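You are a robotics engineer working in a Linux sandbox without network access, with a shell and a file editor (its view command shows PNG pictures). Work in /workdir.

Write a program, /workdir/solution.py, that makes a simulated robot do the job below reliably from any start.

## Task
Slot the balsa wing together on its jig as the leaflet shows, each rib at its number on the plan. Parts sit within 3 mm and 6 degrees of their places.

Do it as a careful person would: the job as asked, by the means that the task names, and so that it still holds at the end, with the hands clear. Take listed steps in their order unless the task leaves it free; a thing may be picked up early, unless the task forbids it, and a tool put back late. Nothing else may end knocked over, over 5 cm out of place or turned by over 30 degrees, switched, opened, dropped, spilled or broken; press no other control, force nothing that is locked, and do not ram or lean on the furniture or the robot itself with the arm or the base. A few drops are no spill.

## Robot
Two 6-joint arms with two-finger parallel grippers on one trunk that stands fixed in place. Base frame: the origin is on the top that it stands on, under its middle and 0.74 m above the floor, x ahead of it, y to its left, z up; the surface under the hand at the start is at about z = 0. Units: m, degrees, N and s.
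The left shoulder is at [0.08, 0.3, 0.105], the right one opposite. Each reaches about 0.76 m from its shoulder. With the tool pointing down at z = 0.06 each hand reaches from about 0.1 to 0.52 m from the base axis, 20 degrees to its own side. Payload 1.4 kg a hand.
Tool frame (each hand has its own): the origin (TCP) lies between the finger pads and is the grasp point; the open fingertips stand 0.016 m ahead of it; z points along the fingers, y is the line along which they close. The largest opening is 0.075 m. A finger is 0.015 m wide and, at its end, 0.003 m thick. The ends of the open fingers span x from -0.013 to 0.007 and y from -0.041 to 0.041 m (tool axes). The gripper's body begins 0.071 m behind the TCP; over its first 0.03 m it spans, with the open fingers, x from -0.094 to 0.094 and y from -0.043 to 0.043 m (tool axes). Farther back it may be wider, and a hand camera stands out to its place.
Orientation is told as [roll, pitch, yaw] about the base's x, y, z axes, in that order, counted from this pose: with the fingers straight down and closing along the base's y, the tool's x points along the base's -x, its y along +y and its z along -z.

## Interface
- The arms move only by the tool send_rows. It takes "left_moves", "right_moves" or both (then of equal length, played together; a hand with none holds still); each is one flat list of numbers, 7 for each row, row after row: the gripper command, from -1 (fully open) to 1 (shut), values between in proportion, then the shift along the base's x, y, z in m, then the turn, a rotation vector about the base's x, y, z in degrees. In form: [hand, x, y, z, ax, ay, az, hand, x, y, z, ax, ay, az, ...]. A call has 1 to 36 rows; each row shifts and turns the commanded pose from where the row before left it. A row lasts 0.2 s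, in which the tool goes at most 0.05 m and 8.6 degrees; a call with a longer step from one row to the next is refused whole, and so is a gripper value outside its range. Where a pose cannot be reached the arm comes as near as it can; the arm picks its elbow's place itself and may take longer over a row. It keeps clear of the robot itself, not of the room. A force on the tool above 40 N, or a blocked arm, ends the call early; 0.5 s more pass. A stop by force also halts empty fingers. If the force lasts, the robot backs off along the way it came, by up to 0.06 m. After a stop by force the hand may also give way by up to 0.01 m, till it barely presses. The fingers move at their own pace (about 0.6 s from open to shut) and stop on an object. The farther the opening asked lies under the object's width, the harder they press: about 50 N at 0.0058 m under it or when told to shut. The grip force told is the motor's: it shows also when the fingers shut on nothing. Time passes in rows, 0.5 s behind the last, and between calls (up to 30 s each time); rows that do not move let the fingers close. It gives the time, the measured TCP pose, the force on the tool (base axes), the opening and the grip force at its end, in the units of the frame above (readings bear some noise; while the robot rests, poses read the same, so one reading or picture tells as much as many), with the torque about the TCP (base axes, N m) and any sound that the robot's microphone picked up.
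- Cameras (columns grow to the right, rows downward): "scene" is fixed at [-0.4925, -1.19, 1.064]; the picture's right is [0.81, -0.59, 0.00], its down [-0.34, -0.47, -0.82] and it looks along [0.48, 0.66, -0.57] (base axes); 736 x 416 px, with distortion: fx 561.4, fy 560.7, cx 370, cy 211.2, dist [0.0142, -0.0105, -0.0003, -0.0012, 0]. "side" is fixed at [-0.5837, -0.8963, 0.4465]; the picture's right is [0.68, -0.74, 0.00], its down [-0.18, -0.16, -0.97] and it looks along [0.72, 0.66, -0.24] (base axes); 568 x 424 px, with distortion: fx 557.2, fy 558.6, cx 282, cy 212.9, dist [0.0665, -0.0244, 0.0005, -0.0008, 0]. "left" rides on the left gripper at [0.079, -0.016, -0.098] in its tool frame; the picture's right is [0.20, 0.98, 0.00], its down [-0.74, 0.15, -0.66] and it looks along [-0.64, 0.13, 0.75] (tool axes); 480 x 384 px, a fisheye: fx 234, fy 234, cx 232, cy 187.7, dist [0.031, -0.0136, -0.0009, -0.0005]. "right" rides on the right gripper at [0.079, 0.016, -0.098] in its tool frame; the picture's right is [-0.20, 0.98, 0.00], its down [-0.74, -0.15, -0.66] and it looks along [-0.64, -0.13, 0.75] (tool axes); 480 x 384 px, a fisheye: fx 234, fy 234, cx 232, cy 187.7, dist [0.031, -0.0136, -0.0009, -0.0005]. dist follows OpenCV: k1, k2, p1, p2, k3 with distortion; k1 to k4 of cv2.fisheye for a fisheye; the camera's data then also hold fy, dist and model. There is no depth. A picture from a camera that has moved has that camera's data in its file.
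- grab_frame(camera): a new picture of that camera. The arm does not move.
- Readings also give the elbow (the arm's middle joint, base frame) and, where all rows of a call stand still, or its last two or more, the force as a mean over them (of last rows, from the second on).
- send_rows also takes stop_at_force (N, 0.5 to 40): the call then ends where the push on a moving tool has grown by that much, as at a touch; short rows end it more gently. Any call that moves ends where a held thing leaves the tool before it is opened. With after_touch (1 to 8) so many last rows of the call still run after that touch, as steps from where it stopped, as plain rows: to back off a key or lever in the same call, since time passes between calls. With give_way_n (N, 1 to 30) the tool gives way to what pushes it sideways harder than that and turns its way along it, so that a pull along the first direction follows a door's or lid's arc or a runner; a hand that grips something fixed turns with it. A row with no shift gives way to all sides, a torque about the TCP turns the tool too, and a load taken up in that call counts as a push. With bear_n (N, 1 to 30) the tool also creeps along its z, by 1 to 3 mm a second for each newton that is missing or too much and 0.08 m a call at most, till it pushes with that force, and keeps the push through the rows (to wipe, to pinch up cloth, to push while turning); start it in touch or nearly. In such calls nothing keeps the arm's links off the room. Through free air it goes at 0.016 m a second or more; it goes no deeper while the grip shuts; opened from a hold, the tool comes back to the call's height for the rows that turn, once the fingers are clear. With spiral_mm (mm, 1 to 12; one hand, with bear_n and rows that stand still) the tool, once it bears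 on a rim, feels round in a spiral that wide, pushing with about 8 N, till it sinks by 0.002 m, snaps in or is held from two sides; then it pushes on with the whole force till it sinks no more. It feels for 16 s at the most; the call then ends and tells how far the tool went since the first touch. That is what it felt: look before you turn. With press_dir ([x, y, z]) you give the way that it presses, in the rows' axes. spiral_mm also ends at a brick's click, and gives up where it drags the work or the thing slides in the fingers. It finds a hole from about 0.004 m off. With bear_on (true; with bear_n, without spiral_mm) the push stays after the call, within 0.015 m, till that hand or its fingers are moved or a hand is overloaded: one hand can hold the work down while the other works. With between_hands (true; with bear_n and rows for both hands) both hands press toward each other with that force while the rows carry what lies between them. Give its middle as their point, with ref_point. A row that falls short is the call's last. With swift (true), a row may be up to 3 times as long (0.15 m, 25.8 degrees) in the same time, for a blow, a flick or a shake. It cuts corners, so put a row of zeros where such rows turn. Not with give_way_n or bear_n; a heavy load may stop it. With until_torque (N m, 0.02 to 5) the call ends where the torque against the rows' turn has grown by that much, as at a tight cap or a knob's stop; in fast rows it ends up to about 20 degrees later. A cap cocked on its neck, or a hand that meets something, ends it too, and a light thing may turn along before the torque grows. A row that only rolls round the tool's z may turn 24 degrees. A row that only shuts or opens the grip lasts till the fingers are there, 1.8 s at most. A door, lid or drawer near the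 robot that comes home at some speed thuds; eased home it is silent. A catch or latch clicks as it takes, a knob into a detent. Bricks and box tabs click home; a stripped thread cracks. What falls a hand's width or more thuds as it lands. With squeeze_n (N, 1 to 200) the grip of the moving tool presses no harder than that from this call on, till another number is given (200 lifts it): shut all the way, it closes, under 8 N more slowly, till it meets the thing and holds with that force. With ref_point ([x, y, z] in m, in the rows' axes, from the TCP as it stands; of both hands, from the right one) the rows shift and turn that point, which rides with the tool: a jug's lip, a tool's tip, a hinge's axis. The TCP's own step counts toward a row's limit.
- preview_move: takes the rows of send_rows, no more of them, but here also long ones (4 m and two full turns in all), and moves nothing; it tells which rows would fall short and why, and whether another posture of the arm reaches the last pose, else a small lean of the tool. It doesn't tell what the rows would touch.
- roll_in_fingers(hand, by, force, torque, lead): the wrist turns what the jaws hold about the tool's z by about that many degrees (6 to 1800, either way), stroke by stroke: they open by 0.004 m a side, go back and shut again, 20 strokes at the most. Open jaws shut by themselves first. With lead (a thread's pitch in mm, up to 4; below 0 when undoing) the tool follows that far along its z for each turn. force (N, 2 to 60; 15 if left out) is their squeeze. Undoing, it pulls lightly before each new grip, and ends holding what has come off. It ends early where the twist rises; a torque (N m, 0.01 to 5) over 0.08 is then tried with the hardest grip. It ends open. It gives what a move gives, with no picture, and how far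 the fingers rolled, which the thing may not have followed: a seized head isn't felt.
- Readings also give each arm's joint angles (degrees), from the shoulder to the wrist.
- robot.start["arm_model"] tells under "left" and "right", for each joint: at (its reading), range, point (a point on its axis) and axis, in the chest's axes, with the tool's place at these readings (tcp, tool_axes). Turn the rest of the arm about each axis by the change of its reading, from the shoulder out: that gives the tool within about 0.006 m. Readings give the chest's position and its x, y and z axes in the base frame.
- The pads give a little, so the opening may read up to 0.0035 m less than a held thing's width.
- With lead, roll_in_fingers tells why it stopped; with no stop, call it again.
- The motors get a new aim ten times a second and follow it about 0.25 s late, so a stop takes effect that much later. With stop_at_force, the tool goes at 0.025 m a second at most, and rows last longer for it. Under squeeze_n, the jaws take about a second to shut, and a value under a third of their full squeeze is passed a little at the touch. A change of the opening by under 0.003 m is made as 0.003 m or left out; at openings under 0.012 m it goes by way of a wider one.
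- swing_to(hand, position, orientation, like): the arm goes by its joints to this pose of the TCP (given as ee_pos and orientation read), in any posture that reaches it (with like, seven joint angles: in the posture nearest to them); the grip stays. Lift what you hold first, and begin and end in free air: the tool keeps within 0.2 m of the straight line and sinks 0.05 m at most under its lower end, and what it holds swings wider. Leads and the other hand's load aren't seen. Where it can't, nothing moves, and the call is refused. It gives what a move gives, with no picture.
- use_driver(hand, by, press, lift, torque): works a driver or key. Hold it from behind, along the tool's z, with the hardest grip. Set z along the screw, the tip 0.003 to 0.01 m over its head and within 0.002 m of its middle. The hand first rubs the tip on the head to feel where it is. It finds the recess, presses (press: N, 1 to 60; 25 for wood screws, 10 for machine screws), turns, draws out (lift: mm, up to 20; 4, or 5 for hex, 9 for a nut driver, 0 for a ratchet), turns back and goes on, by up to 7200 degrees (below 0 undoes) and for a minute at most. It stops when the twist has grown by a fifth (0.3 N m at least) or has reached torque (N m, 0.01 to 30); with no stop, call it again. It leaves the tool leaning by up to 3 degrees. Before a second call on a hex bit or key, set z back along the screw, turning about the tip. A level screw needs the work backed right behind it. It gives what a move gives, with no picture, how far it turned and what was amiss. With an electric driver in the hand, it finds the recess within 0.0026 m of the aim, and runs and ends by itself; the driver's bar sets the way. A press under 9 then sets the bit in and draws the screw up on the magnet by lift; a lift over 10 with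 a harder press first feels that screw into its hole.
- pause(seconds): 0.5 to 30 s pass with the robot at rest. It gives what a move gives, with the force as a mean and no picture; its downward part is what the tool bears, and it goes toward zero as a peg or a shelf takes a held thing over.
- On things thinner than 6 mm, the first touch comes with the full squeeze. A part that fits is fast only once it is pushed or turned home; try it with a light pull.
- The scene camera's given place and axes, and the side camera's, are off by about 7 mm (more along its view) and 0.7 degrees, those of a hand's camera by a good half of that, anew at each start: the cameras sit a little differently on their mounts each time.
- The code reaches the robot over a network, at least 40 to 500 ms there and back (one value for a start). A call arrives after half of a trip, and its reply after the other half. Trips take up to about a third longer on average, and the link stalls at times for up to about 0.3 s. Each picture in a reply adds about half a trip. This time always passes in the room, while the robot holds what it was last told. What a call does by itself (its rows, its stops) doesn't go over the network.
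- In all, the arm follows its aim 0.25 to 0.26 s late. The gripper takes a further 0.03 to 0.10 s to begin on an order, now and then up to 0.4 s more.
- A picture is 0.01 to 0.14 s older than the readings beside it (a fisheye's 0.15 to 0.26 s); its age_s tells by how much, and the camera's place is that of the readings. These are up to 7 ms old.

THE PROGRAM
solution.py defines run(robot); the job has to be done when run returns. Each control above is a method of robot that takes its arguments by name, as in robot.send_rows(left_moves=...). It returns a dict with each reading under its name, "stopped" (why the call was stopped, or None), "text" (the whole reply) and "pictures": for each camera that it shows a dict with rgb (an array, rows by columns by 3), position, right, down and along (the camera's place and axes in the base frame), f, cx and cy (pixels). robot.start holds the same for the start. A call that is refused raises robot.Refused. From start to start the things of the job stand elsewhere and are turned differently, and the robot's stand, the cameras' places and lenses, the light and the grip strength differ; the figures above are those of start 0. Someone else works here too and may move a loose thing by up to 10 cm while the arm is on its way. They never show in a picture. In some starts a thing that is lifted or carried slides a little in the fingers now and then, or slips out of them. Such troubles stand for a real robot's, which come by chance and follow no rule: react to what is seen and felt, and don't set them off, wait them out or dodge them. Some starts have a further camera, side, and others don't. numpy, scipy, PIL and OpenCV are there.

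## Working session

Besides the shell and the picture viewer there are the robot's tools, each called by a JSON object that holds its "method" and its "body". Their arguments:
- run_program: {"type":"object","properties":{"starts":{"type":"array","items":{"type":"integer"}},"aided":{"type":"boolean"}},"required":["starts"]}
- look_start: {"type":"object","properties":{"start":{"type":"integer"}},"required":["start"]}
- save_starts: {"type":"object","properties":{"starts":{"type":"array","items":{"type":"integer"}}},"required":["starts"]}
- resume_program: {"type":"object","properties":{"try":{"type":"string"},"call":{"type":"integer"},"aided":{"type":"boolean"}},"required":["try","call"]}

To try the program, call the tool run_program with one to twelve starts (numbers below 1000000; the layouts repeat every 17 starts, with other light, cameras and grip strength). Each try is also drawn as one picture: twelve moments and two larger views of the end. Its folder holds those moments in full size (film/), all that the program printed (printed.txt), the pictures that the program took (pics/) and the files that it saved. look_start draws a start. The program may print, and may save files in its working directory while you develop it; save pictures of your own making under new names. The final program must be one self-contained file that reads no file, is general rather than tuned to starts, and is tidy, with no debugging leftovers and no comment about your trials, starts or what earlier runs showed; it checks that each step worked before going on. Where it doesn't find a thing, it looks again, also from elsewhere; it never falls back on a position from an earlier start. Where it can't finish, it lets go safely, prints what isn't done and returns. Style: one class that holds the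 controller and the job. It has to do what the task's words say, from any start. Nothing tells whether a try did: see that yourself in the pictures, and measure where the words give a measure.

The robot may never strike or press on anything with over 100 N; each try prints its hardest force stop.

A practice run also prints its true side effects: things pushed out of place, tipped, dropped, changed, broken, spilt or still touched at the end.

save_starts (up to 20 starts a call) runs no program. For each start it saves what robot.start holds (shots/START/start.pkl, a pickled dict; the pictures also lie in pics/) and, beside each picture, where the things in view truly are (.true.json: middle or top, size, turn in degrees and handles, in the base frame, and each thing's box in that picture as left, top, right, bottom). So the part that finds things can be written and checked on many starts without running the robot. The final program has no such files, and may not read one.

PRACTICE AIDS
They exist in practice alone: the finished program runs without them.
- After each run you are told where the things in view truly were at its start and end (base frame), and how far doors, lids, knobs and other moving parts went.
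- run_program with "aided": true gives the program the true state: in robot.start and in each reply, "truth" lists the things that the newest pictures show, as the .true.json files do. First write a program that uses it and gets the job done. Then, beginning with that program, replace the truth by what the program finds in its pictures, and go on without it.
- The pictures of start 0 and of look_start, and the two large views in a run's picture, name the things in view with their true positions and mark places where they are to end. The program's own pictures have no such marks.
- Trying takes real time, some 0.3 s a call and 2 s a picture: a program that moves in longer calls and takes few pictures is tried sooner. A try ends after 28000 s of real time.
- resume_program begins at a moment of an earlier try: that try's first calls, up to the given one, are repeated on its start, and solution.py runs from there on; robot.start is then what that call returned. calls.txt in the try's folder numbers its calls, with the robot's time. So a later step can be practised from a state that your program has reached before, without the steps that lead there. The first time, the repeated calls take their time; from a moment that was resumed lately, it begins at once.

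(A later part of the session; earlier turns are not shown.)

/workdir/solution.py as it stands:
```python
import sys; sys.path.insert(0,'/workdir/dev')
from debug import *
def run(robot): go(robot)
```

```bash
cd /workdir && ./mkfinal && cp final.py solution.py && cp final.py final_033.py && python -m pyflakes solution.py; grep -n "say(\|mmdeg\|truly\|truth" solution.py; head -40 solution.py
```

```text
1813 lines; longest 127
1092:        """What to command so that the tool truly gets to these poses; a shake frees the joints' friction."""
1674:        """After trouble: let go of what is in its notches or isn't truly held, rise, and come to rest in free air."""
"""Slots the balsa wing together on its jig.

The hand cameras' pictures are compared with drawings of the jig, the racks and
the parts. One Kalman filter turns these fits into the places of all things and
the errors of the arms. Each part is picked, steered over its place by sight,
lowered, let go and checked before the next one is begun.

Lengths are in metres, except in the shapes' outlines and where marked with MM.
"""
from functools import partial, reduce
from itertools import product
from types import SimpleNamespace as Record

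import cv2
import numpy as np
from scipy.optimize import linear_sum_assignment
from scipy.spatial import ConvexHull
from scipy.spatial.transform import Rotation

MM = 1e-3
DEG = np.pi / 180
HANDS = ("left", "right")
DOWN = np.diag([-1.0, 1.0, -1.0, 1.0])


# ---------------------------------------------------------------- geometry

def norm(vectors):
    return np.linalg.norm(vectors, axis=-1)


def unit(vectors):
    return vectors / (norm(vectors)[..., None] + 1e-15)


def skew(v):
    return np.array([[0, -v[2], v[1]], [v[2], 0, -v[0]], [-v[1], v[0], 0]])


def pose(place=(0, 0, 0), axes=np.eye(3)):
python3.13: No module named pyflakes
```

{"method": "run_program", "body": {"starts": [600,601,602,603,604,605,606,607,608,609,610,611]}}

```text
start 600: the program ran to its end; ended at 1269 s after 618 calls; force stops 0; side effects: none; picture: runs/033_start600/film.png
truly, at the start (base frame, m): number one rib middle [0.388, -0.329, 0.018], turned 180.0 degrees; number two rib middle [0.289, -0.326, 0.018], turned -180.0 degrees; number three rib middle [0.454, -0.324, 0.018], turned 180.0 degrees; number four rib middle [0.223, -0.322, 0.018], turned -180.0 degrees; number five rib middle [0.355, -0.32, 0.018], turned -180.0 degrees; number six rib middle [0.487, -0.317, 0.018], turned -180.0 degrees; number seven rib middle [0.256, -0.315, 0.018], turned -180.0 degrees; number eight rib middle [0.421, -0.313, 0.018], turned -180.0 degrees; number nine rib middle [0.322, -0.311, 0.018], turned -180.0 degrees; main spar middle [0.201, 0.088, 0.018], turned -35.0 degrees; rear spar middle [0.383, 0.239, 0.018], turned 1.0 degrees; trailing edge strip middle [0.38, 0.372, 0.016], turned 6.0 degrees; leading edge dowel middle [0.383, 0.286, 0.016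], turned 0.0 degrees; top spar middle [0.383, 0.32, 0.016], turned 0.0 degrees; wing tip block middle [0.456, -0.147, 0.008], turned -14.0 degrees; black gear middle [0.343, -0.51, 0.019], turned -90.0 degrees
truly, at the end (base frame, m): number one rib middle [0.304, 0.15, 0.024], turned -90.0 degrees; number two rib middle [0.302, 0.11, 0.024], turned -90.0 degrees; number three rib middle [0.3, 0.07, 0.024], turned -90.0 degrees; number four rib middle [0.297, 0.03, 0.024], turned -90.0 degrees; number five rib middle [0.295, -0.01, 0.024], turned -90.0 degrees; number six rib middle [0.293, -0.05, 0.024], turned -90.0 degrees; number seven rib middle [0.291, -0.09, 0.024], turned -90.0 degrees; number eight rib middle [0.289, -0.13, 0.024], turned -90.0 degrees; number nine rib middle [0.286, -0.17, 0.024], turned -90.0 degrees; main spar middle [0.271, -0.013, 0.019], turned -90.0 degrees; rear spar middle [0.317, -0.013, 0.018], turned -90.0 degrees; trailing edge strip middle [0.365, -0.007, 0.016], turned -90.0 degrees; leading edge dowel middle [0.24, -0.007, 0.019], turned -90.0 degrees; top spar middle [0.271, -0.006, 0.033], turned -90.0 degrees; wing tip block middle [0.296, -0.189, 0.02], turned -90.0 degrees; ball bearing middle [0.233, -0.51, 0.017], turned -90.0 degrees
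The wing is slotted together.

start 601: the program ran to its end; ended at 1610 s after 743 calls; force stops 0; side effects: none; picture: runs/033_start601/film.png
truly, at the start (base frame, m): number one rib middle [0.388, -0.229, 0.018], turned 180.0 degrees; number two rib middle [0.289, -0.226, 0.018], turned -180.0 degrees; number three rib middle [0.454, -0.224, 0.018], turned 180.0 degrees; number four rib middle [0.223, -0.222, 0.018], turned -180.0 degrees; number five rib middle [0.355, -0.22, 0.018], turned -180.0 degrees; number six rib middle [0.487, -0.217, 0.018], turned -180.0 degrees; number seven rib middle [0.256, -0.215, 0.018], turned -180.0 degrees; number eight rib middle [0.421, -0.213, 0.018], turned -180.0 degrees; number nine rib middle [0.322, -0.211, 0.018], turned -180.0 degrees; main spar middle [0.321, 0.02, 0.019], turned 125.0 degrees; rear spar middle [0.381, 0.354, 0.018], turned 0.0 degrees; trailing edge strip middle [0.38, 0.472, 0.016], turned 6.0 degrees; leading edge dowel middle [0.383, 0.386, 0.016], turned 0.0 degrees; top spar middle [0.383, 0.42, 0.016], turned 0.0 degrees; wing tip block middle [0.477, 0.021, 0.008], turned 4.0 degrees; black gear middle [0.343, -0.41, 0.019], turned -90.0 degrees
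truly, at the end (base frame, m): number one rib middle [0.304, 0.25, 0.024], turned -90.0 degrees; number two rib middle [0.302, 0.21, 0.024], turned -90.0 degrees; number three rib middle [0.3, 0.17, 0.024], turned -90.0 degrees; number four rib middle [0.297, 0.13, 0.024], turned -90.0 degrees; number five rib middle [0.295, 0.09, 0.024], turned -90.0 degrees; number six rib middle [0.293, 0.05, 0.024], turned -90.0 degrees; number seven rib middle [0.291, 0.01, 0.024], turned -90.0 degrees; number eight rib middle [0.289, -0.03, 0.024], turned -90.0 degrees; number nine rib middle [0.286, -0.069, 0.024], turned -90.0 degrees; main spar middle [0.271, 0.087, 0.019], turned -90.0 degrees; rear spar middle [0.317, 0.087, 0.018], turned -90.0 degrees; trailing edge strip middle [0.365, 0.093, 0.016], turned -90.0 degrees; leading edge dowel middle [0.24, 0.094, 0.019], turned -90.0 degrees; top spar middle [0.27, 0.094, 0.033], turned -90.0 degrees; wing tip block middle [0.296, -0.088, 0.02], turned -90.0 degrees; ball bearing middle [0.233, -0.41, 0.017], turned -90.0 degrees
the left arm stopped: stopped in row 1 (left hand): the held thing left the tool; the commanded pose is now the measured one
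The wing is slotted together.

start 602: the program ran to its end; ended at 1495 s after 760 calls; force stops 0; side effects: none; picture: runs/033_start602/film.png
truly, at the start (base frame, m): number one rib middle [0.388, -0.229, 0.018], turned 180.0 degrees; number two rib middle [0.289, -0.226, 0.018], turned -180.0 degrees; number three rib middle [0.454, -0.224, 0.018], turned 180.0 degrees; number four rib middle [0.223, -0.222, 0.018], turned -180.0 degrees; number five rib middle [0.355, -0.22, 0.018], turned -180.0 degrees; number six rib middle [0.487, -0.217, 0.018], turned -180.0 degrees; number seven rib middle [0.256, -0.215, 0.018], turned -180.0 degrees; number eight rib middle [0.421, -0.213, 0.018], turned -180.0 degrees; number nine rib middle [0.322, -0.211, 0.018], turned -180.0 degrees; main spar middle [0.296, 0.096, 0.019], turned 118.0 degrees; rear spar middle [0.381, 0.354, 0.018], turned 0.0 degrees; trailing edge strip middle [0.38, 0.472, 0.016], turned 6.0 degrees; leading edge dowel middle [0.383, 0.386, 0.016], turned 0.0 degrees; top spar middle [0.383, 0.42, 0.016], turned 0.0 degrees; wing tip block middle [0.465, 0.028, 0.008], turned 3.0 degrees; black gear middle [0.343, -0.41, 0.019], turned -90.0 degrees
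truly, at the end (base frame, m): number one rib middle [0.305, 0.25, 0.024], turned -90.0 degrees; number two rib middle [0.302, 0.21, 0.024], turned -90.0 degrees; number three rib middle [0.3, 0.17, 0.024], turned -90.0 degrees; number four rib middle [0.298, 0.13, 0.024], turned -90.0 degrees; number five rib middle [0.296, 0.09, 0.024], turned -90.0 degrees; number six rib middle [0.293, 0.05, 0.024], turned -90.0 degrees; number seven rib middle [0.291, 0.01, 0.024], turned -90.0 degrees; number eight rib middle [0.289, -0.03, 0.024], turned -90.0 degrees; number nine rib middle [0.287, -0.07, 0.024], turned -90.0 degrees; main spar middle [0.271, 0.087, 0.019], turned -90.0 degrees; rear spar middle [0.317, 0.087, 0.018], turned -90.0 degrees; trailing edge strip middle [0.364, 0.093, 0.016], turned -90.0 degrees; leading edge dowel middle [0.24, 0.093, 0.019], turned -90.0 degrees; top spar middle [0.271, 0.094, 0.033], turned -90.0 degrees; wing tip block middle [0.296, -0.089, 0.02], turned -90.0 degrees; ball bearing middle [0.233, -0.41, 0.017], turned -90.0 degrees
The wing is slotted together.

start 603: the program ran to its end; ended at 1239 s after 619 calls; force stops 0; side effects: none; picture: runs/033_start603/film.png
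truly, at the start (base frame, m): number one rib middle [0.388, -0.329, 0.018], turned 180.0 degrees; number two rib middle [0.289, -0.326, 0.018], turned -180.0 degrees; number three rib middle [0.454, -0.324, 0.018], turned 180.0 degrees; number four rib middle [0.223, -0.322, 0.018], turned -180.0 degrees; number five rib middle [0.355, -0.32, 0.018], turned -180.0 degrees; number six rib middle [0.487, -0.317, 0.018], turned -180.0 degrees; number seven rib middle [0.256, -0.315, 0.018], turned -180.0 degrees; number eight rib middle [0.421, -0.313, 0.018], turned -180.0 degrees; number nine rib middle [0.322, -0.311, 0.018], turned -180.0 degrees; main spar middle [0.233, 0.01, 0.019], turned -19.0 degrees; rear spar middle [0.381, 0.254, 0.018], turned 0.0 degrees; trailing edge strip middle [0.38, 0.372, 0.016], turned 6.0 degrees; leading edge dowel middle [0.383, 0.286, 0.016], turned 0.0 degrees; top spar middle [0.383, 0.32, 0.016], turned 0.0 degrees; wing tip block middle [0.454, 0.023, 0.008], turned -11.0 degrees; black gear middle [0.343, -0.51, 0.019], turned -90.0 degrees
truly, at the end (base frame, m): number one rib middle [0.305, 0.15, 0.024], turned -90.0 degrees; number two rib middle [0.303, 0.11, 0.024], turned -90.0 degrees; number three rib middle [0.301, 0.07, 0.024], turned -90.0 degrees; number four rib middle [0.298, 0.03, 0.024], turned -90.0 degrees; number five rib middle [0.296, -0.01, 0.024], turned -90.0 degrees; number six rib middle [0.294, -0.05, 0.024], turned -90.0 degrees; number seven rib middle [0.291, -0.09, 0.024], turned -90.0 degrees; number eight rib middle [0.289, -0.13, 0.024], turned -90.0 degrees; number nine rib middle [0.287, -0.17, 0.024], turned -90.0 degrees; main spar middle [0.271, -0.013, 0.019], turned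 -90.0 degrees; rear spar middle [0.317, -0.013, 0.018], turned -90.0 degrees; trailing edge strip middle [0.365, -0.007, 0.016], turned -90.0 degrees; leading edge dowel middle [0.241, -0.007, 0.019], turned -90.0 degrees; top spar middle [0.272, -0.007, 0.033], turned -90.0 degrees; wing tip block middle [0.296, -0.189, 0.02], turned -89.0 degrees; brass gear middle [0.288, -0.51, 0.019], turned -90.0 degrees
The wing is slotted together.

start 604: the program ran to its end; ended at 1482 s after 688 calls; force stops 1, the hardest at 40 N; side effects: none; picture: runs/033_start604/film.png
truly, at the start (base frame, m): number one rib middle [0.388, -0.229, 0.018], turned 180.0 degrees; number two rib middle [0.289, -0.226, 0.018], turned -180.0 degrees; number three rib middle [0.454, -0.224, 0.018], turned 180.0 degrees; number four rib middle [0.223, -0.222, 0.018], turned -180.0 degrees; number five rib middle [0.355, -0.22, 0.018], turned -180.0 degrees; number six rib middle [0.487, -0.217, 0.018], turned -180.0 degrees; number seven rib middle [0.256, -0.215, 0.018], turned -180.0 degrees; number eight rib middle [0.421, -0.213, 0.018], turned -180.0 degrees; number nine rib middle [0.322, -0.211, 0.018], turned -180.0 degrees; main spar middle [0.292, 0.214, 0.019], turned 13.0 degrees; rear spar middle [0.381, 0.354, 0.018], turned 0.0 degrees; trailing edge strip middle [0.38, 0.472, 0.016], turned 6.0 degrees; leading edge dowel middle [0.383, 0.386, 0.016], turned 0.0 degrees; top spar middle [0.383, 0.42, 0.016], turned 0.0 degrees; wing tip block middle [0.454, 0.011, 0.008], turned 0.0 degrees; black gear middle [0.343, -0.41, 0.019], turned -90.0 degrees
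truly, at the end (base frame, m): number one rib middle [0.305, 0.25, 0.024], turned -90.0 degrees; number two rib middle [0.303, 0.21, 0.024], turned -90.0 degrees; number three rib middle [0.3, 0.17, 0.024], turned -90.0 degrees; number four rib middle [0.298, 0.13, 0.024], turned -90.0 degrees; number five rib middle [0.296, 0.09, 0.024], turned -90.0 degrees; number six rib middle [0.293, 0.05, 0.024], turned -90.0 degrees; number seven rib middle [0.291, 0.01, 0.024], turned -90.0 degrees; number eight rib middle [0.289, -0.03, 0.024], turned -90.0 degrees; number nine rib middle [0.286, -0.07, 0.024], turned -90.0 degrees; main spar middle [0.271, 0.087, 0.019], turned -90.0 degrees; rear spar middle [0.317, 0.087, 0.018], turned -90.0 degrees; trailing edge strip middle [0.365, 0.093, 0.016], turned -90.0 degrees; leading edge dowel middle [0.24, 0.094, 0.019], turned -90.0 degrees; top spar middle [0.271, 0.094, 0.033], turned -90.0 degrees; wing tip block middle [0.296, -0.089, 0.02], turned -89.0 degrees; ball bearing middle [0.233, -0.41, 0.017], turned -90.0 degrees
the right arm stopped: stopped in row 1 (right hand): the force on the tool passed its limit at 40 N (the readings are from after the stop); the commanded pose is now the measured one
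The wing is slotted together.

start 605: the program ran to its end; ended at 1403 s after 655 calls; force stops 0; side effects: none; picture: runs/033_start605/film.png
truly, at the start (base frame, m): number one rib middle [0.388, -0.329, 0.018], turned 180.0 degrees; number two rib middle [0.289, -0.326, 0.018], turned -180.0 degrees; number three rib middle [0.454, -0.324, 0.018], turned 180.0 degrees; number four rib middle [0.223, -0.322, 0.018], turned -180.0 degrees; number five rib middle [0.355, -0.32, 0.018], turned -180.0 degrees; number six rib middle [0.487, -0.317, 0.018], turned -180.0 degrees; number seven rib middle [0.256, -0.315, 0.018], turned -180.0 degrees; number eight rib middle [0.421, -0.313, 0.018], turned -180.0 degrees; number nine rib middle [0.322, -0.311, 0.018], turned -180.0 degrees; main spar middle [0.287, -0.032, 0.019], turned -78.0 degrees; rear spar middle [0.381, 0.254, 0.018], turned 0.0 degrees; trailing edge strip middle [0.38, 0.372, 0.016], turned 6.0 degrees; leading edge dowel middle [0.383, 0.286, 0.016], turned 0.0 degrees; top spar middle [0.383, 0.32, 0.016], turned 0.0 degrees; wing tip block middle [0.598, -0.3, 0.008], turned -89.0 degrees; black gear middle [0.343, -0.51, 0.019], turned -90.0 degrees
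truly, at the end (base frame, m): number one rib middle [0.305, 0.15, 0.024], turned -90.0 degrees; number two rib middle [0.303, 0.11, 0.024], turned -90.0 degrees; number three rib middle [0.3, 0.07, 0.024], turned -90.0 degrees; number four rib middle [0.298, 0.03, 0.024], turned -90.0 degrees; number five rib middle [0.296, -0.01, 0.024], turned -90.0 degrees; number six rib middle [0.294, -0.05, 0.024], turned -90.0 degrees; number seven rib middle [0.291, -0.09, 0.024], turned -90.0 degrees; number eight rib middle [0.289, -0.13, 0.024], turned -90.0 degrees; number nine rib middle [0.287, -0.17, 0.024], turned -90.0 degrees; main spar middle [0.271, -0.013, 0.019], turned -90.0 degrees; rear spar middle [0.317, -0.013, 0.018], turned -90.0 degrees; trailing edge strip middle [0.365, -0.007, 0.016], turned -90.0 degrees; leading edge dowel middle [0.24, -0.007, 0.019], turned -90.0 degrees; top spar middle [0.272, -0.007, 0.033], turned -90.0 degrees; wing tip block middle [0.296, -0.189, 0.02], turned -90.0 degrees; ball bearing middle [0.233, -0.51, 0.017], turned -90.0 degrees
The wing is slotted together.

start 606: the program ran to its end; ended at 1232 s after 621 calls; force stops 0; side effects: none; picture: runs/033_start606/film.png
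truly, at the start (base frame, m): number one rib middle [0.388, -0.329, 0.018], turned 180.0 degrees; number two rib middle [0.289, -0.326, 0.018], turned -180.0 degrees; number three rib middle [0.454, -0.324, 0.018], turned 180.0 degrees; number four rib middle [0.223, -0.322, 0.018], turned -180.0 degrees; number five rib middle [0.355, -0.32, 0.018], turned -180.0 degrees; number six rib middle [0.487, -0.317, 0.018], turned -180.0 degrees; number seven rib middle [0.256, -0.315, 0.018], turned -180.0 degrees; number eight rib middle [0.421, -0.313, 0.018], turned -180.0 degrees; number nine rib middle [0.322, -0.311, 0.018], turned -180.0 degrees; main spar middle [0.381, 0.222, 0.019], turned 0.0 degrees; rear spar middle [0.381, 0.254, 0.018], turned 0.0 degrees; trailing edge strip middle [0.38, 0.372, 0.016], turned 6.0 degrees; leading edge dowel middle [0.383, 0.286, 0.016], turned 0.0 degrees; top spar middle [0.383, 0.32, 0.016], turned 0.0 degrees; wing tip block middle [0.451, -0.07, 0.008], turned 160.0 degrees; black gear middle [0.343, -0.51, 0.019], turned -90.0 degrees
truly, at the end (base frame, m): number one rib middle [0.305, 0.15, 0.024], turned -90.0 degrees; number two rib middle [0.303, 0.11, 0.024], turned -90.0 degrees; number three rib middle [0.301, 0.07, 0.024], turned -90.0 degrees; number four rib middle [0.298, 0.03, 0.024], turned -90.0 degrees; number five rib middle [0.296, -0.01, 0.024], turned -90.0 degrees; number six rib middle [0.294, -0.05, 0.024], turned -90.0 degrees; number seven rib middle [0.291, -0.09, 0.024], turned -90.0 degrees; number eight rib middle [0.289, -0.13, 0.024], turned -90.0 degrees; number nine rib middle [0.287, -0.17, 0.024], turned -90.0 degrees; main spar middle [0.271, -0.013, 0.019], turned -90.0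 degrees; rear spar middle [0.317, -0.013, 0.018], turned -90.0 degrees; trailing edge strip middle [0.365, -0.007, 0.016], turned -90.0 degrees; leading edge dowel middle [0.241, -0.007, 0.019], turned -90.0 degrees; top spar middle [0.272, -0.007, 0.033], turned -90.0 degrees; wing tip block middle [0.295, -0.189, 0.02], turned -90.0 degrees; ball bearing middle [0.233, -0.51, 0.017], turned -90.0 degrees
The wing is slotted together.

start 607: the program ran to its end; ended at 1130 s after 601 calls; force stops 0; side effects: none; picture: runs/033_start607/film.png
truly, at the start (base frame, m): number one rib middle [0.388, -0.329, 0.018], turned 180.0 degrees; number two rib middle [0.289, -0.326, 0.018], turned -180.0 degrees; number three rib middle [0.454, -0.324, 0.018], turned 180.0 degrees; number four rib middle [0.223, -0.322, 0.018], turned -180.0 degrees; number five rib middle [0.355, -0.32, 0.018], turned -180.0 degrees; number six rib middle [0.487, -0.317, 0.018], turned -180.0 degrees; number seven rib middle [0.256, -0.315, 0.018], turned -180.0 degrees; number eight rib middle [0.421, -0.313, 0.018], turned -180.0 degrees; number nine rib middle [0.322, -0.311, 0.018], turned -180.0 degrees; main spar middle [0.381, 0.222, 0.019], turned 0.0 degrees; rear spar middle [0.381, 0.254, 0.018], turned 0.0 degrees; trailing edge strip middle [0.38, 0.372, 0.016], turned 6.0 degrees; leading edge dowel middle [0.383, 0.286, 0.016], turned 0.0 degrees; top spar middle [0.383, 0.32, 0.016], turned 0.0 degrees; wing tip block middle [0.459, -0.022, 0.008], turned -6.0 degrees; black gear middle [0.343, -0.51, 0.019], turned -90.0 degrees
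truly, at the end (base frame, m): number one rib middle [0.305, 0.15, 0.024], turned -90.0 degrees; number two rib middle [0.302, 0.11, 0.024], turned -90.0 degrees; number three rib middle [0.3, 0.07, 0.024], turned -90.0 degrees; number four rib middle [0.298, 0.03, 0.024], turned -90.0 degrees; number five rib middle [0.296, -0.01, 0.024], turned -90.0 degrees; number six rib middle [0.294, -0.05, 0.024], turned -90.0 degrees; number seven rib middle [0.291, -0.09, 0.024], turned -90.0 degrees; number eight rib middle [0.289, -0.13, 0.024], turned -90.0 degrees; number nine rib middle [0.287, -0.17, 0.024], turned -90.0 degrees; main spar middle [0.271, -0.013, 0.019], turned -90.0 degrees; rear spar middle [0.317, -0.013, 0.018], turned -90.0 degrees; trailing edge strip middle [0.365, -0.007, 0.016], turned -90.0 degrees; leading edge dowel middle [0.24, -0.007, 0.019], turned -90.0 degrees; top spar middle [0.271, -0.006, 0.033], turned -90.0 degrees; wing tip block middle [0.296, -0.189, 0.02], turned -89.0 degrees; ball bearing middle [0.233, -0.51, 0.017], turned -90.0 degrees
The wing is slotted together.

start 608: the program ran to its end; ended at 2484 s after 1140 calls; force stops 0; side effects: none; picture: runs/033_start608/film.png
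truly, at the start (base frame, m): number one rib middle [0.388, -0.229, 0.018], turned 180.0 degrees; number two rib middle [0.289, -0.226, 0.018], turned -180.0 degrees; number three rib middle [0.454, -0.224, 0.018], turned 180.0 degrees; number four rib middle [0.223, -0.222, 0.018], turned -180.0 degrees; number five rib middle [0.355, -0.22, 0.018], turned -180.0 degrees; number six rib middle [0.487, -0.217, 0.018], turned -180.0 degrees; number seven rib middle [0.256, -0.215, 0.018], turned -180.0 degrees; number eight rib middle [0.421, -0.213, 0.018], turned -180.0 degrees; number nine rib middle [0.322, -0.211, 0.018], turned -180.0 degrees; main spar middle [0.327, 0.186, 0.019], turned -159.0 degrees; rear spar middle [0.381, 0.354, 0.018], turned 0.0 degrees; trailing edge strip middle [0.38, 0.472, 0.016], turned 6.0 degrees; leading edge dowel middle [0.383, 0.386, 0.016], turned 0.0 degrees; top spar middle [0.383, 0.42, 0.016], turned 0.0 degrees; wing tip block middle [0.458, 0.028, 0.008], turned -171.0 degrees; black gear middle [0.343, -0.41, 0.019], turned -90.0 degrees
truly, at the end (base frame, m): number one rib middle [0.388, -0.229, 0.018], turned 180.0 degrees; number two rib middle [0.289, -0.226, 0.018], turned -180.0 degrees; number three rib middle [0.454, -0.224, 0.018], turned 180.0 degrees; number four rib middle [0.223, -0.222, 0.018], turned -180.0 degrees; number five rib middle [0.355, -0.22, 0.018], turned -180.0 degrees; number six rib middle [0.487, -0.217, 0.018], turned -180.0 degrees; number seven rib middle [0.256, -0.215, 0.018], turned -180.0 degrees; number eight rib middle [0.421, -0.213, 0.018], turned -180.0 degrees; number nine rib middle [0.322, -0.211, 0.018], turned -180.0 degrees; main spar middle [0.271, 0.086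, 0.019], turned -90.0 degrees; rear spar middle [0.318, 0.124, 0.031], turned -90.0 degrees; trailing edge strip middle [0.38, 0.472, 0.016], turned 6.0 degrees; leading edge dowel middle [0.383, 0.386, 0.016], turned 0.0 degrees; top spar middle [0.383, 0.42, 0.016], turned 0.0 degrees; wing tip block middle [0.458, 0.028, 0.008], turned -171.0 degrees; ball bearing middle [0.233, -0.41, 0.017], turned -90.0 degrees
Not done, for the rear spar doesn't go into its seat. Left to fit: rear spar, trailing edge, rib 1, rib 2, rib 3, rib 4, rib 5, rib 6, rib 7, rib 8, rib 9, tip block, dowel, top spar.

start 609: the program ran to its end; ended at 1685 s after 804 calls; force stops 0; side effects: none; picture: runs/033_start609/film.png
truly, at the start (base frame, m): number one rib middle [0.388, -0.229, 0.018], turned 180.0 degrees; number two rib middle [0.289, -0.226, 0.018], turned -180.0 degrees; number three rib middle [0.454, -0.224, 0.018], turned 180.0 degrees; number four rib middle [0.223, -0.222, 0.018], turned -180.0 degrees; number five rib middle [0.355, -0.22, 0.018], turned -180.0 degrees; number six rib middle [0.487, -0.217, 0.018], turned -180.0 degrees; number seven rib middle [0.256, -0.215, 0.018], turned -180.0 degrees; number eight rib middle [0.421, -0.213, 0.018], turned -180.0 degrees; number nine rib middle [0.322, -0.211, 0.018], turned -180.0 degrees; main spar middle [0.327, 0.177, 0.019], turned 8.0 degrees; rear spar middle [0.381, 0.354, 0.018], turned 0.0 degrees; trailing edge strip middle [0.38, 0.472, 0.016], turned 6.0 degrees; leading edge dowel middle [0.383, 0.386, 0.016], turned 0.0 degrees; top spar middle [0.383, 0.42, 0.016], turned 0.0 degrees; wing tip block middle [0.465, -0.001, 0.008], turned 18.0 degrees; black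 gear middle [0.343, -0.41, 0.019], turned -90.0 degrees
truly, at the end (base frame, m): number one rib middle [0.304, 0.25, 0.024], turned -90.0 degrees; number two rib middle [0.302, 0.21, 0.024], turned -90.0 degrees; number three rib middle [0.3, 0.17, 0.024], turned -90.0 degrees; number four rib middle [0.298, 0.13, 0.024], turned -90.0 degrees; number five rib middle [0.295, 0.09, 0.024], turned -90.0 degrees; number six rib middle [0.293, 0.05, 0.024], turned -90.0 degrees; number seven rib middle [0.291, 0.01, 0.024], turned -90.0 degrees; number eight rib middle [0.289, -0.03, 0.024], turned -90.0 degrees; number nine rib middle [0.287, -0.07, 0.024], turned -90.0 degrees; main spar middle [0.271, 0.087, 0.019], turned -90.0 degrees; rear spar middle [0.317, 0.087, 0.018], turned -90.0 degrees; trailing edge strip middle [0.365, 0.093, 0.016], turned -90.0 degrees; leading edge dowel middle [0.24, 0.094, 0.019], turned -90.0 degrees; top spar middle [0.271, 0.093, 0.033], turned -90.0 degrees; wing tip block middle [0.295, -0.088, 0.02], turned -89.0 degrees; ball bearing middle [0.233, -0.41, 0.017], turned -90.0 degrees
the rib 2 isn't where it was
The wing is slotted together.

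start 610: the program ran to its end; ended at 1494 s after 665 calls; force stops 0; side effects: none; picture: runs/033_start610/film.png
truly, at the start (base frame, m): number one rib middle [0.388, -0.229, 0.018], turned 180.0 degrees; number two rib middle [0.289, -0.226, 0.018], turned -180.0 degrees; number three rib middle [0.454, -0.224, 0.018], turned 180.0 degrees; number four rib middle [0.223, -0.222, 0.018], turned -180.0 degrees; number five rib middle [0.355, -0.22, 0.018], turned -180.0 degrees; number six rib middle [0.487, -0.217, 0.018], turned -180.0 degrees; number seven rib middle [0.256, -0.215, 0.018], turned -180.0 degrees; number eight rib middle [0.421, -0.213, 0.018], turned -180.0 degrees; number nine rib middle [0.322, -0.211, 0.018], turned -180.0 degrees; main spar middle [0.381, 0.322, 0.019], turned 0.0 degrees; rear spar middle [0.381, 0.354, 0.018], turned 0.0 degrees; trailing edge strip middle [0.38, 0.472, 0.016], turned 6.0 degrees; leading edge dowel middle [0.383, 0.386, 0.016], turned 0.0 degrees; top spar middle [0.383, 0.42, 0.016], turned 0.0 degrees; wing tip block middle [0.456, -0.052, 0.008], turned 2.0 degrees; black gear middle [0.343, -0.41, 0.019], turned -90.0 degrees
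truly, at the end (base frame, m): number one rib middle [0.304, 0.25, 0.024], turned -90.0 degrees; number two rib middle [0.302, 0.21, 0.024], turned -90.0 degrees; number three rib middle [0.3, 0.17, 0.024], turned -90.0 degrees; number four rib middle [0.298, 0.13, 0.024], turned -90.0 degrees; number five rib middle [0.296, 0.09, 0.024], turned -90.0 degrees; number six rib middle [0.293, 0.05, 0.024], turned -90.0 degrees; number seven rib middle [0.291, 0.01, 0.024], turned -90.0 degrees; number eight rib middle [0.289, -0.03, 0.024], turned -90.0 degrees; number nine rib middle [0.287, -0.069, 0.024], turned -90.0 degrees; main spar middle [0.271, 0.087, 0.019], turned -90.0 degrees; rear spar middle [0.317, 0.087, 0.018], turned -90.0 degrees; trailing edge strip middle [0.365, 0.093, 0.016], turned -90.0 degrees; leading edge dowel middle [0.24, 0.093, 0.019], turned -90.0 degrees; top spar middle [0.271, 0.094, 0.033], turned -90.0 degrees; wing tip block middle [0.296, -0.089, 0.02], turned -90.0 degrees; ball bearing middle [0.233, -0.41, 0.017], turned -90.0 degrees
The wing is slotted together.

start 611: the program ran to its end; ended at 3520 s after 1347 calls; force stops 0; side effects: none; picture: runs/033_start611/film.png
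truly, at the start (base frame, m): number one rib middle [0.388, -0.229, 0.018], turned 180.0 degrees; number two rib middle [0.289, -0.226, 0.018], turned -180.0 degrees; number three rib middle [0.454, -0.224, 0.018], turned 180.0 degrees; number four rib middle [0.223, -0.222, 0.018], turned -180.0 degrees; number five rib middle [0.355, -0.22, 0.018], turned -180.0 degrees; number six rib middle [0.487, -0.217, 0.018], turned -180.0 degrees; number seven rib middle [0.256, -0.215, 0.018], turned -180.0 degrees; number eight rib middle [0.421, -0.213, 0.018], turned -180.0 degrees; number nine rib middle [0.322, -0.211, 0.018], turned -180.0 degrees; main spar middle [0.244, 0.065, 0.019], turned -131.0 degrees; rear spar middle [0.384, 0.341, 0.018], turned 1.0 degrees; trailing edge strip middle [0.38, 0.472, 0.016], turned 6.0 degrees; leading edge dowel middle [0.383, 0.386, 0.016], turned 0.0 degrees; top spar middle [0.383, 0.42, 0.016], turned 0.0 degrees; wing tip block middle [0.428, -0.057, 0.008], turned 179.0 degrees; black gear middle [0.343, -0.41, 0.019], turned -90.0 degrees
truly, at the end (base frame, m): number one rib middle [0.304, 0.25, 0.024], turned -90.0 degrees; number two rib middle [0.302, 0.21, 0.024], turned -90.0 degrees; number three rib middle [0.3, 0.17, 0.024], turned -89.0 degrees; number four rib middle [0.298, 0.13, 0.024], turned -89.0 degrees; number five rib middle [0.296, 0.09, 0.024], turned -90.0 degrees; number six rib middle [0.294, 0.05, 0.024], turned -90.0 degrees; number seven rib middle [0.291, 0.01, 0.024], turned -90.0 degrees; number eight rib middle [0.289, -0.03, 0.024], turned -90.0 degrees; number nine rib middle [0.288, -0.051, 0.027], turned 6.0 degrees; main spar middle [0.271, 0.086, 0.019], turned -90.0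 degrees; rear spar middle [0.317, 0.087, 0.018], turned -90.0 degrees; trailing edge strip middle [0.365, 0.093, 0.016], turned -90.0 degrees; leading edge dowel middle [0.24, 0.094, 0.019], turned -90.0 degrees; top spar middle [0.271, 0.093, 0.033], turned -90.0 degrees; wing tip block middle [0.296, -0.089, 0.02], turned -91.0 degrees; ball bearing middle [0.233, -0.41, 0.017], turned -90.0 degrees
the left arm stopped: stopped in row 16 (left hand): the held thing left the tool; the commanded pose is now the measured one
the rib 9 isn't where it was
the fingers haven't got the rib 9
the fingers haven't got the rib 9
the fingers haven't got the rib 9
the fingers haven't got the rib 9
the fingers haven't got the rib 9
the fingers haven't got the rib 9
the fingers haven't got the rib 9
Not done, for the rib 9 isn't to be seen. Left to fit: nothing.
```

```bash
cd /workdir && ls runs/033_start608; head -12 runs/033_start608/calls.txt | cut -c1-400; cat tools/pr.py tools/sw.py; cat runs/033_start608/pics/004_left.json
```

```text
calls.txt
film
film.png
pics
printed.txt
solution.py
1 2.9 s send_rows
2 5.8 s send_rows
3 6.0 s grab_frame
4 12.3 s send_rows
5 12.5 s grab_frame
6 16.0 s send_rows
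7 16.1 s grab_frame
8 19.6 s send_rows
9 20.0 s grab_frame
10 24.6 s send_rows
11 24.8 s grab_frame
12 29.2 s send_rows
# picture-only replay of a self-contained run, with robot.start taken from a logged run or from shots/
import sys,re,json,io; sys.path[:0]=['/workdir/dev','/workdir/tools']
from debug import *
class Pics:
    Refused=ValueError; truth={}
    def __init__(s,run,st):
        f=glob.glob(f'/workdir/runs/*_start{st}/log.pkl')
        s.start=pickle.load(open(f[0],'rb'))['r'] if f else pickle.load(open(f'/workdir/shots/{st}/start.pkl','rb'))
        s.files=sorted((f for f in glob.glob(f'/workdir/runs/{run:03d}_start{st}/pics/*.png') if '/000_' not in f),key=lambda f:int(os.path.basename(f).split('_')[0])); s.n=0
    def dump(s,e): pass
def builder(run,st):
    R=Pics(run,st); b=Dbg(R); b.send=lambda *a,**k:None; b.reading=dict(b.reading)
    def snap(hand=None):
        f=next(f for f in R.files if int(os.path.basename(f).split('_')[0])>R.n); n,h=os.path.basename(f)[:-4].split('_'); R.n=int(n)
        p=json.load(open(f[:-3]+'json')); p['rgb']=R.rgb=cv2.imread(f)[...,::-1].copy()
        T=camera_pose(p)@inverse(b.arms[h].mount); b.reading[h+'_ee_pos']=T[:3,3]; b.reading[h+'_orientation']=Rotation.from_matrix((T@DOWN)[:3,:3]).as_euler('xyz',degrees=True)
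        b.note_joints(h); b.note_joints(h)
        v=make_view(p,b.arms[h].lens); v.hand,v.gap,v.camera,v.fits=h,b.arms[hand or h].gap,b.where(h+' camera'),{}
        return v
    b.snap=snap
    return b,R
# lists the sweeps of a self-contained run: picture numbers
import sys,glob,os,json,numpy as np
for a in sys.argv[1:]:
    run,st=a.split(':'); F=sorted((f for f in glob.glob(f'/workdir/runs/{int(run):03d}_start{st}/pics/*.json') if '/000_' not in f),key=lambda f:int(os.path.basename(f).split('_')[0]))
    N=[os.path.basename(f)[:-5] for f in F]; P=np.array([json.load(open(f))['position'] for f in F])
    print(a,[(N[i-2],N[i-1],N[i],N[i+4],N[i+8]) for i in range(16,len(N)-8) if all('left' in n for n in N[i:i+4]) and all('right' in n for n in N[i+4:i+8]) and np.abs(P[i:i+4]-P[4:8]).max()<.02])
{"position": [0.1794, 0.0452, 0.2204], "right": [-0.1968, 0.9804, -0.0135], "down": [0.7407, 0.1577, 0.653], "along": [0.6424, 0.1186, -0.7571], "f": 234.0, "cx": 232.0, "cy": 187.7, "fy": 234.0, "dist": [0.031, -0.0136, -0.0009, -0.0005], "model": "fisheye", "age_s": 0.229}
```

View /workdir/runs/033_start611/film.png

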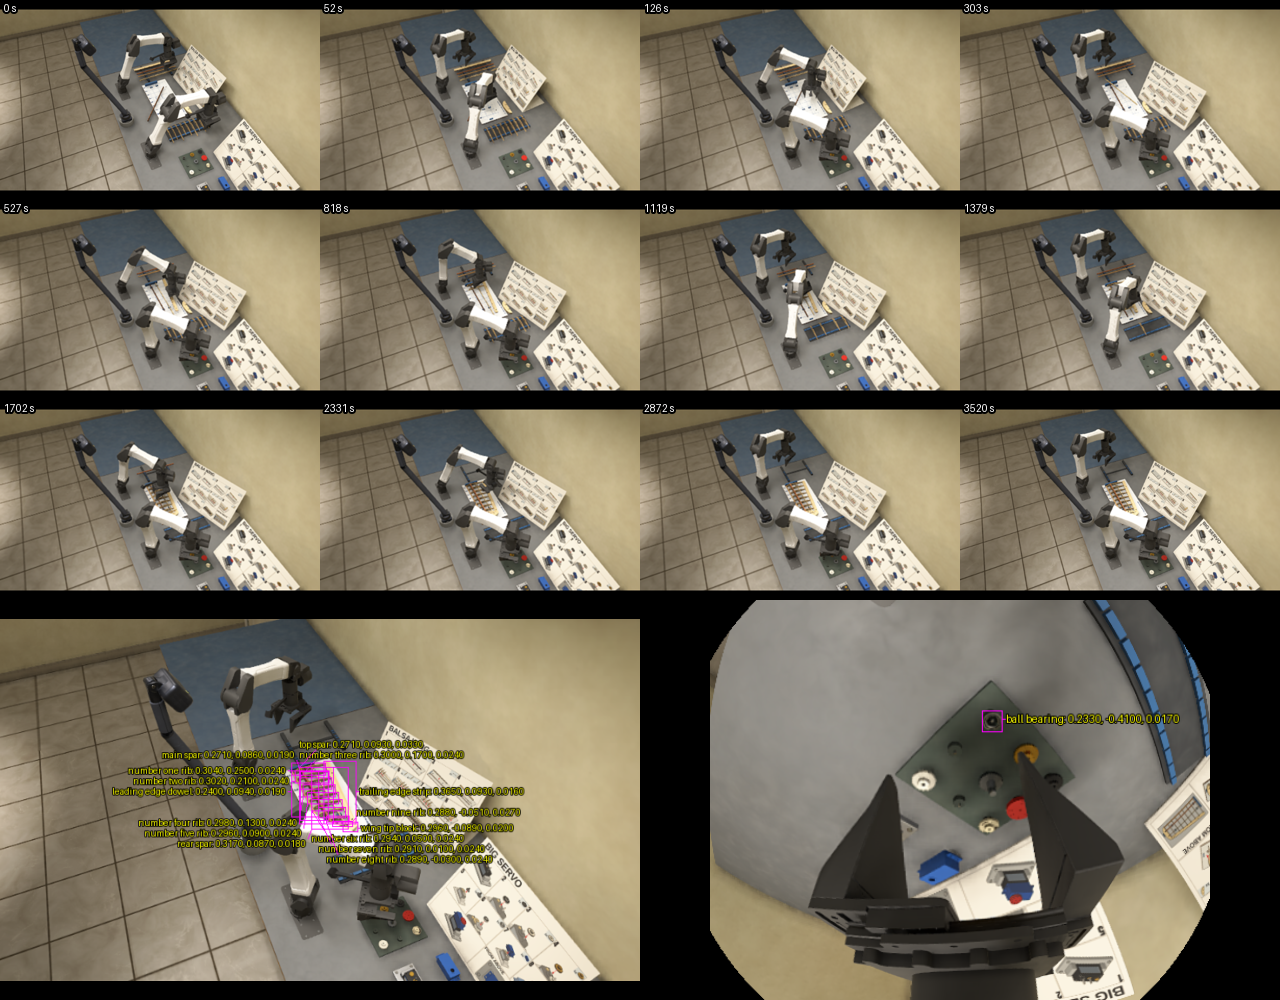

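```bash
cd /workdir && ls runs/033_start611/film && python - <<'E'
import cv2,glob,numpy as np
def two(d):
    F=sorted(glob.glob(d+'/film/*.png')); I=[cv2.imread(f) for f in F]; print(F[:13],I[0].shape); return I
I=two('runs/033_start611'); J=two('runs/033_start608')
cv2.imwrite('v/m.png',np.vstack([np.hstack([I[2],I[3]]),np.hstack([J[0],J[11]])]))
E
```

```text
00_0s.png
01_52s.png
02_126s.png
03_303s.png
04_527s.png
05_818s.png
06_1119s.png
07_1379s.png
08_1702s.png
09_2331s.png
10_2872s.png
11_3520s.png
['runs/033_start611/film/00_0s.png', 'runs/033_start611/film/01_52s.png', 'runs/033_start611/film/02_126s.png', 'runs/033_start611/film/03_303s.png', 'runs/033_start611/film/04_527s.png', 'runs/033_start611/film/05_818s.png', 'runs/033_start611/film/06_1119s.png', 'runs/033_start611/film/07_1379s.png', 'runs/033_start611/film/08_1702s.png', 'runs/033_start611/film/09_2331s.png', 'runs/033_start611/film/10_2872s.png', 'runs/033_start611/film/11_3520s.png'] (400, 640, 3)
['runs/033_start608/film/00_0s.png', 'runs/033_start608/film/01_59s.png', 'runs/033_start608/film/02_137s.png', 'runs/033_start608/film/03_256s.png', 'runs/033_start608/film/04_399s.png', 'runs/033_start608/film/05_617s.png', 'runs/033_start608/film/06_845s.png', 'runs/033_start608/film/07_1108s.png', 'runs/033_start608/film/08_1364s.png', 'runs/033_start608/film/09_1685s.png', 'runs/033_start608/film/10_2077s.png', 'runs/033_start608/film/11_2484s.png'] (400, 640, 3)
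```

View /workdir/v/m.png

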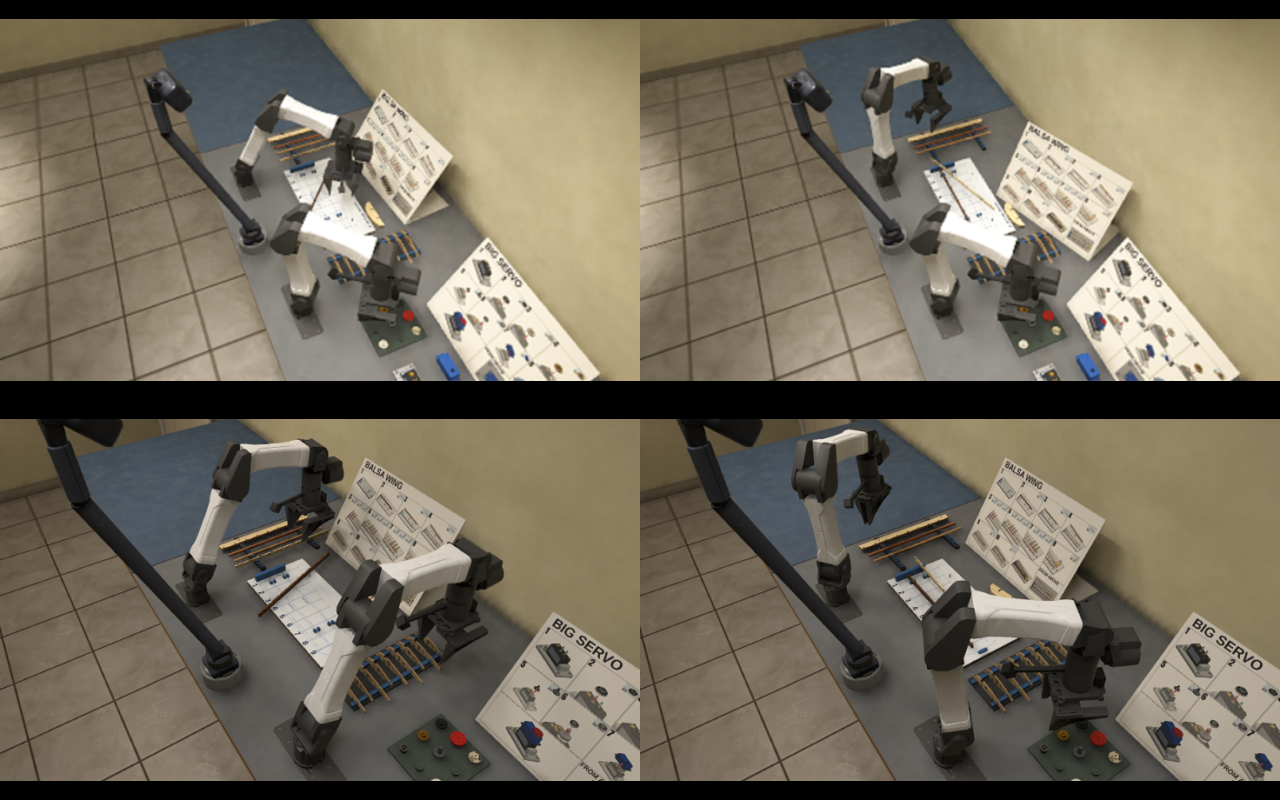

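```bash
cd /workdir && cat > tools/pt.py <<'E'
# montage of a self-contained run's pictures by time: run start t0 t1 [step] [scale]
import sys,glob,os,cv2,numpy as np
run,st,t0,t1=sys.argv[1:5]; step=int(sys.argv[5]) if len(sys.argv)>5 else 1; k=float(sys.argv[6]) if len(sys.argv)>6 else 1
d=f'/workdir/runs/{int(run):03d}_start{st}'; G=[l.split() for l in open(d+'/calls.txt') if 'grab' in l]
F=sorted((f for f in glob.glob(d+'/pics/*.png') if '/000_' not in f),key=lambda f:int(os.path.basename(f).split('_')[0])); print(len(G),len(F))
I=[]
for g,f in [x for x in zip(G,F) if float(t0)<=float(x[0][1])<=float(t1)][::step]:
    im=cv2.resize(np.ascontiguousarray(cv2.imread(f)[:300][::-1,::-1]),None,fx=k,fy=k,interpolation=cv2.INTER_AREA if k<1 else cv2.INTER_CUBIC); cv2.putText(im,f'{g[0]} {g[1]}s {os.path.basename(f)[:-4]}',(3,14),0,.5,(0,255,255),1); I.append(im)
c=int(1940//I[0].shape[1]); print(len(I)); I+=[I[0]*0]*(-len(I)%c); cv2.imwrite('/workdir/v/m.png',np.vstack([np.hstack(I[i:i+c]) for i in range(0,len(I),c)]))
E
python tools/pt.py 33 611 120 310 1 0.8
```

```text
347 347
15
```

View /workdir/v/m.png

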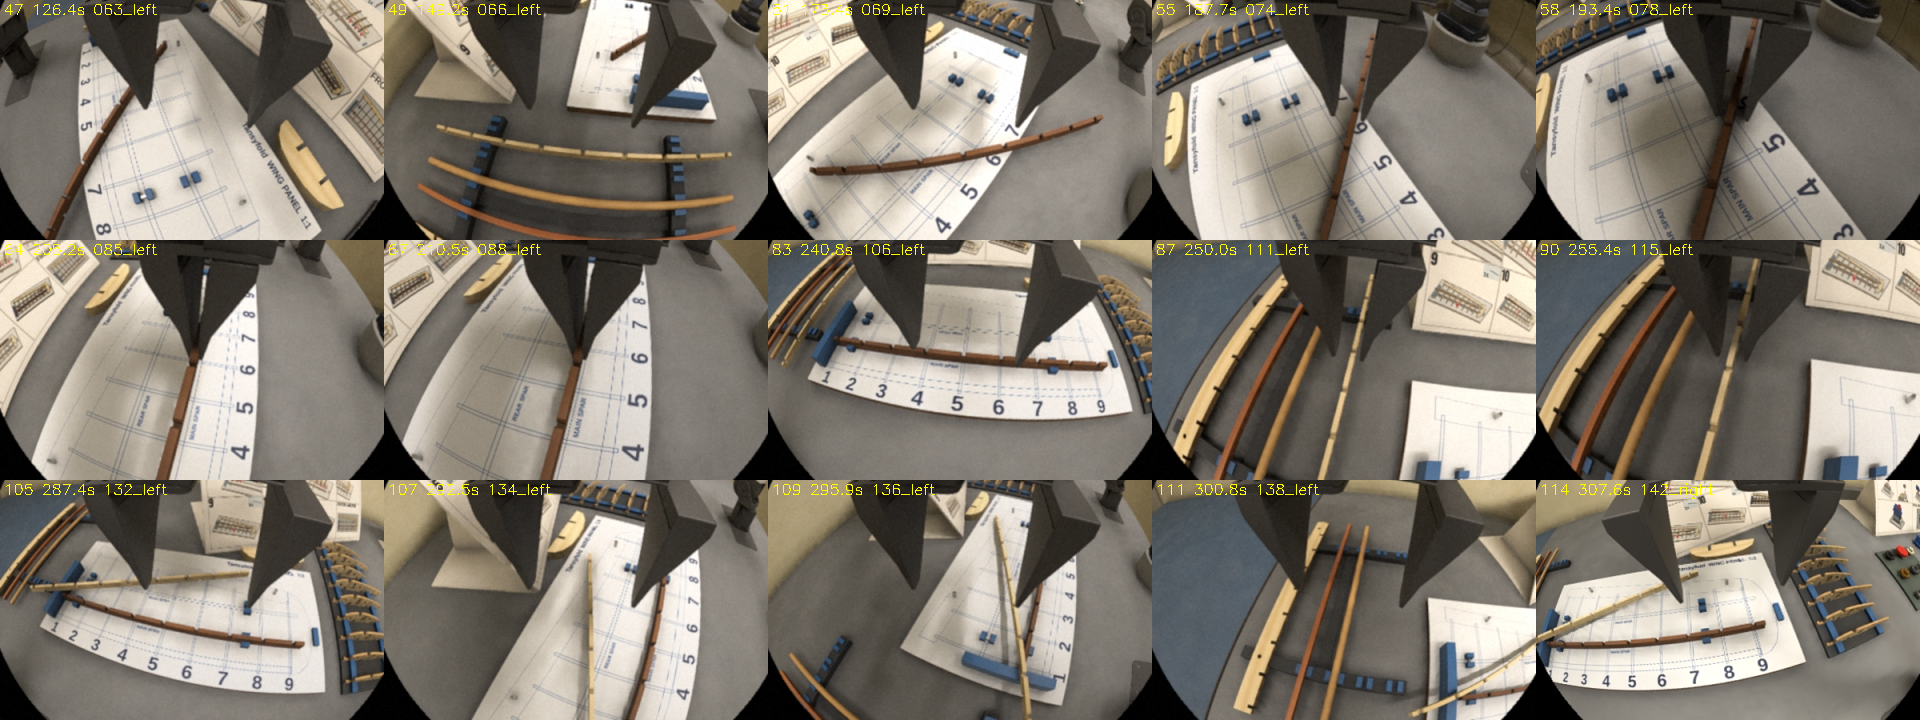

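```bash
cd /workdir && sed -n 88,106p runs/033_start611/calls.txt && cat > solution.py <<'E'
import cv2
def run(robot):
    s=robot.start
    print({k:v for k,v in s.items() if k in('time_s','left_ee_pos','left_orientation','left_finger_gap','stopped','left_contact_force')}); print(s.get('text','')[:300])
    for c in ('scene','left'): cv2.imwrite(f'my_{c}.png',robot.grab_frame(camera=c)['pictures'][c]['rgb'][...,::-1])
E
```

```text
88 252.0 s send_rows
89 255.2 s send_rows
90 255.4 s grab_frame
91 258.4 s send_rows
92 260.0 s send_rows
93 262.2 s send_rows
94 263.4 s send_rows
95 268.1 s send_rows
96 269.6 s send_rows
97 271.0 s send_rows
98 272.2 s send_rows
99 275.4 s send_rows
100 276.8 s send_rows
101 278.1 s send_rows
102 279.3 s send_rows
103 282.5 s send_rows
104 287.1 s send_rows
105 287.4 s grab_frame
106 292.2 s send_rows
```

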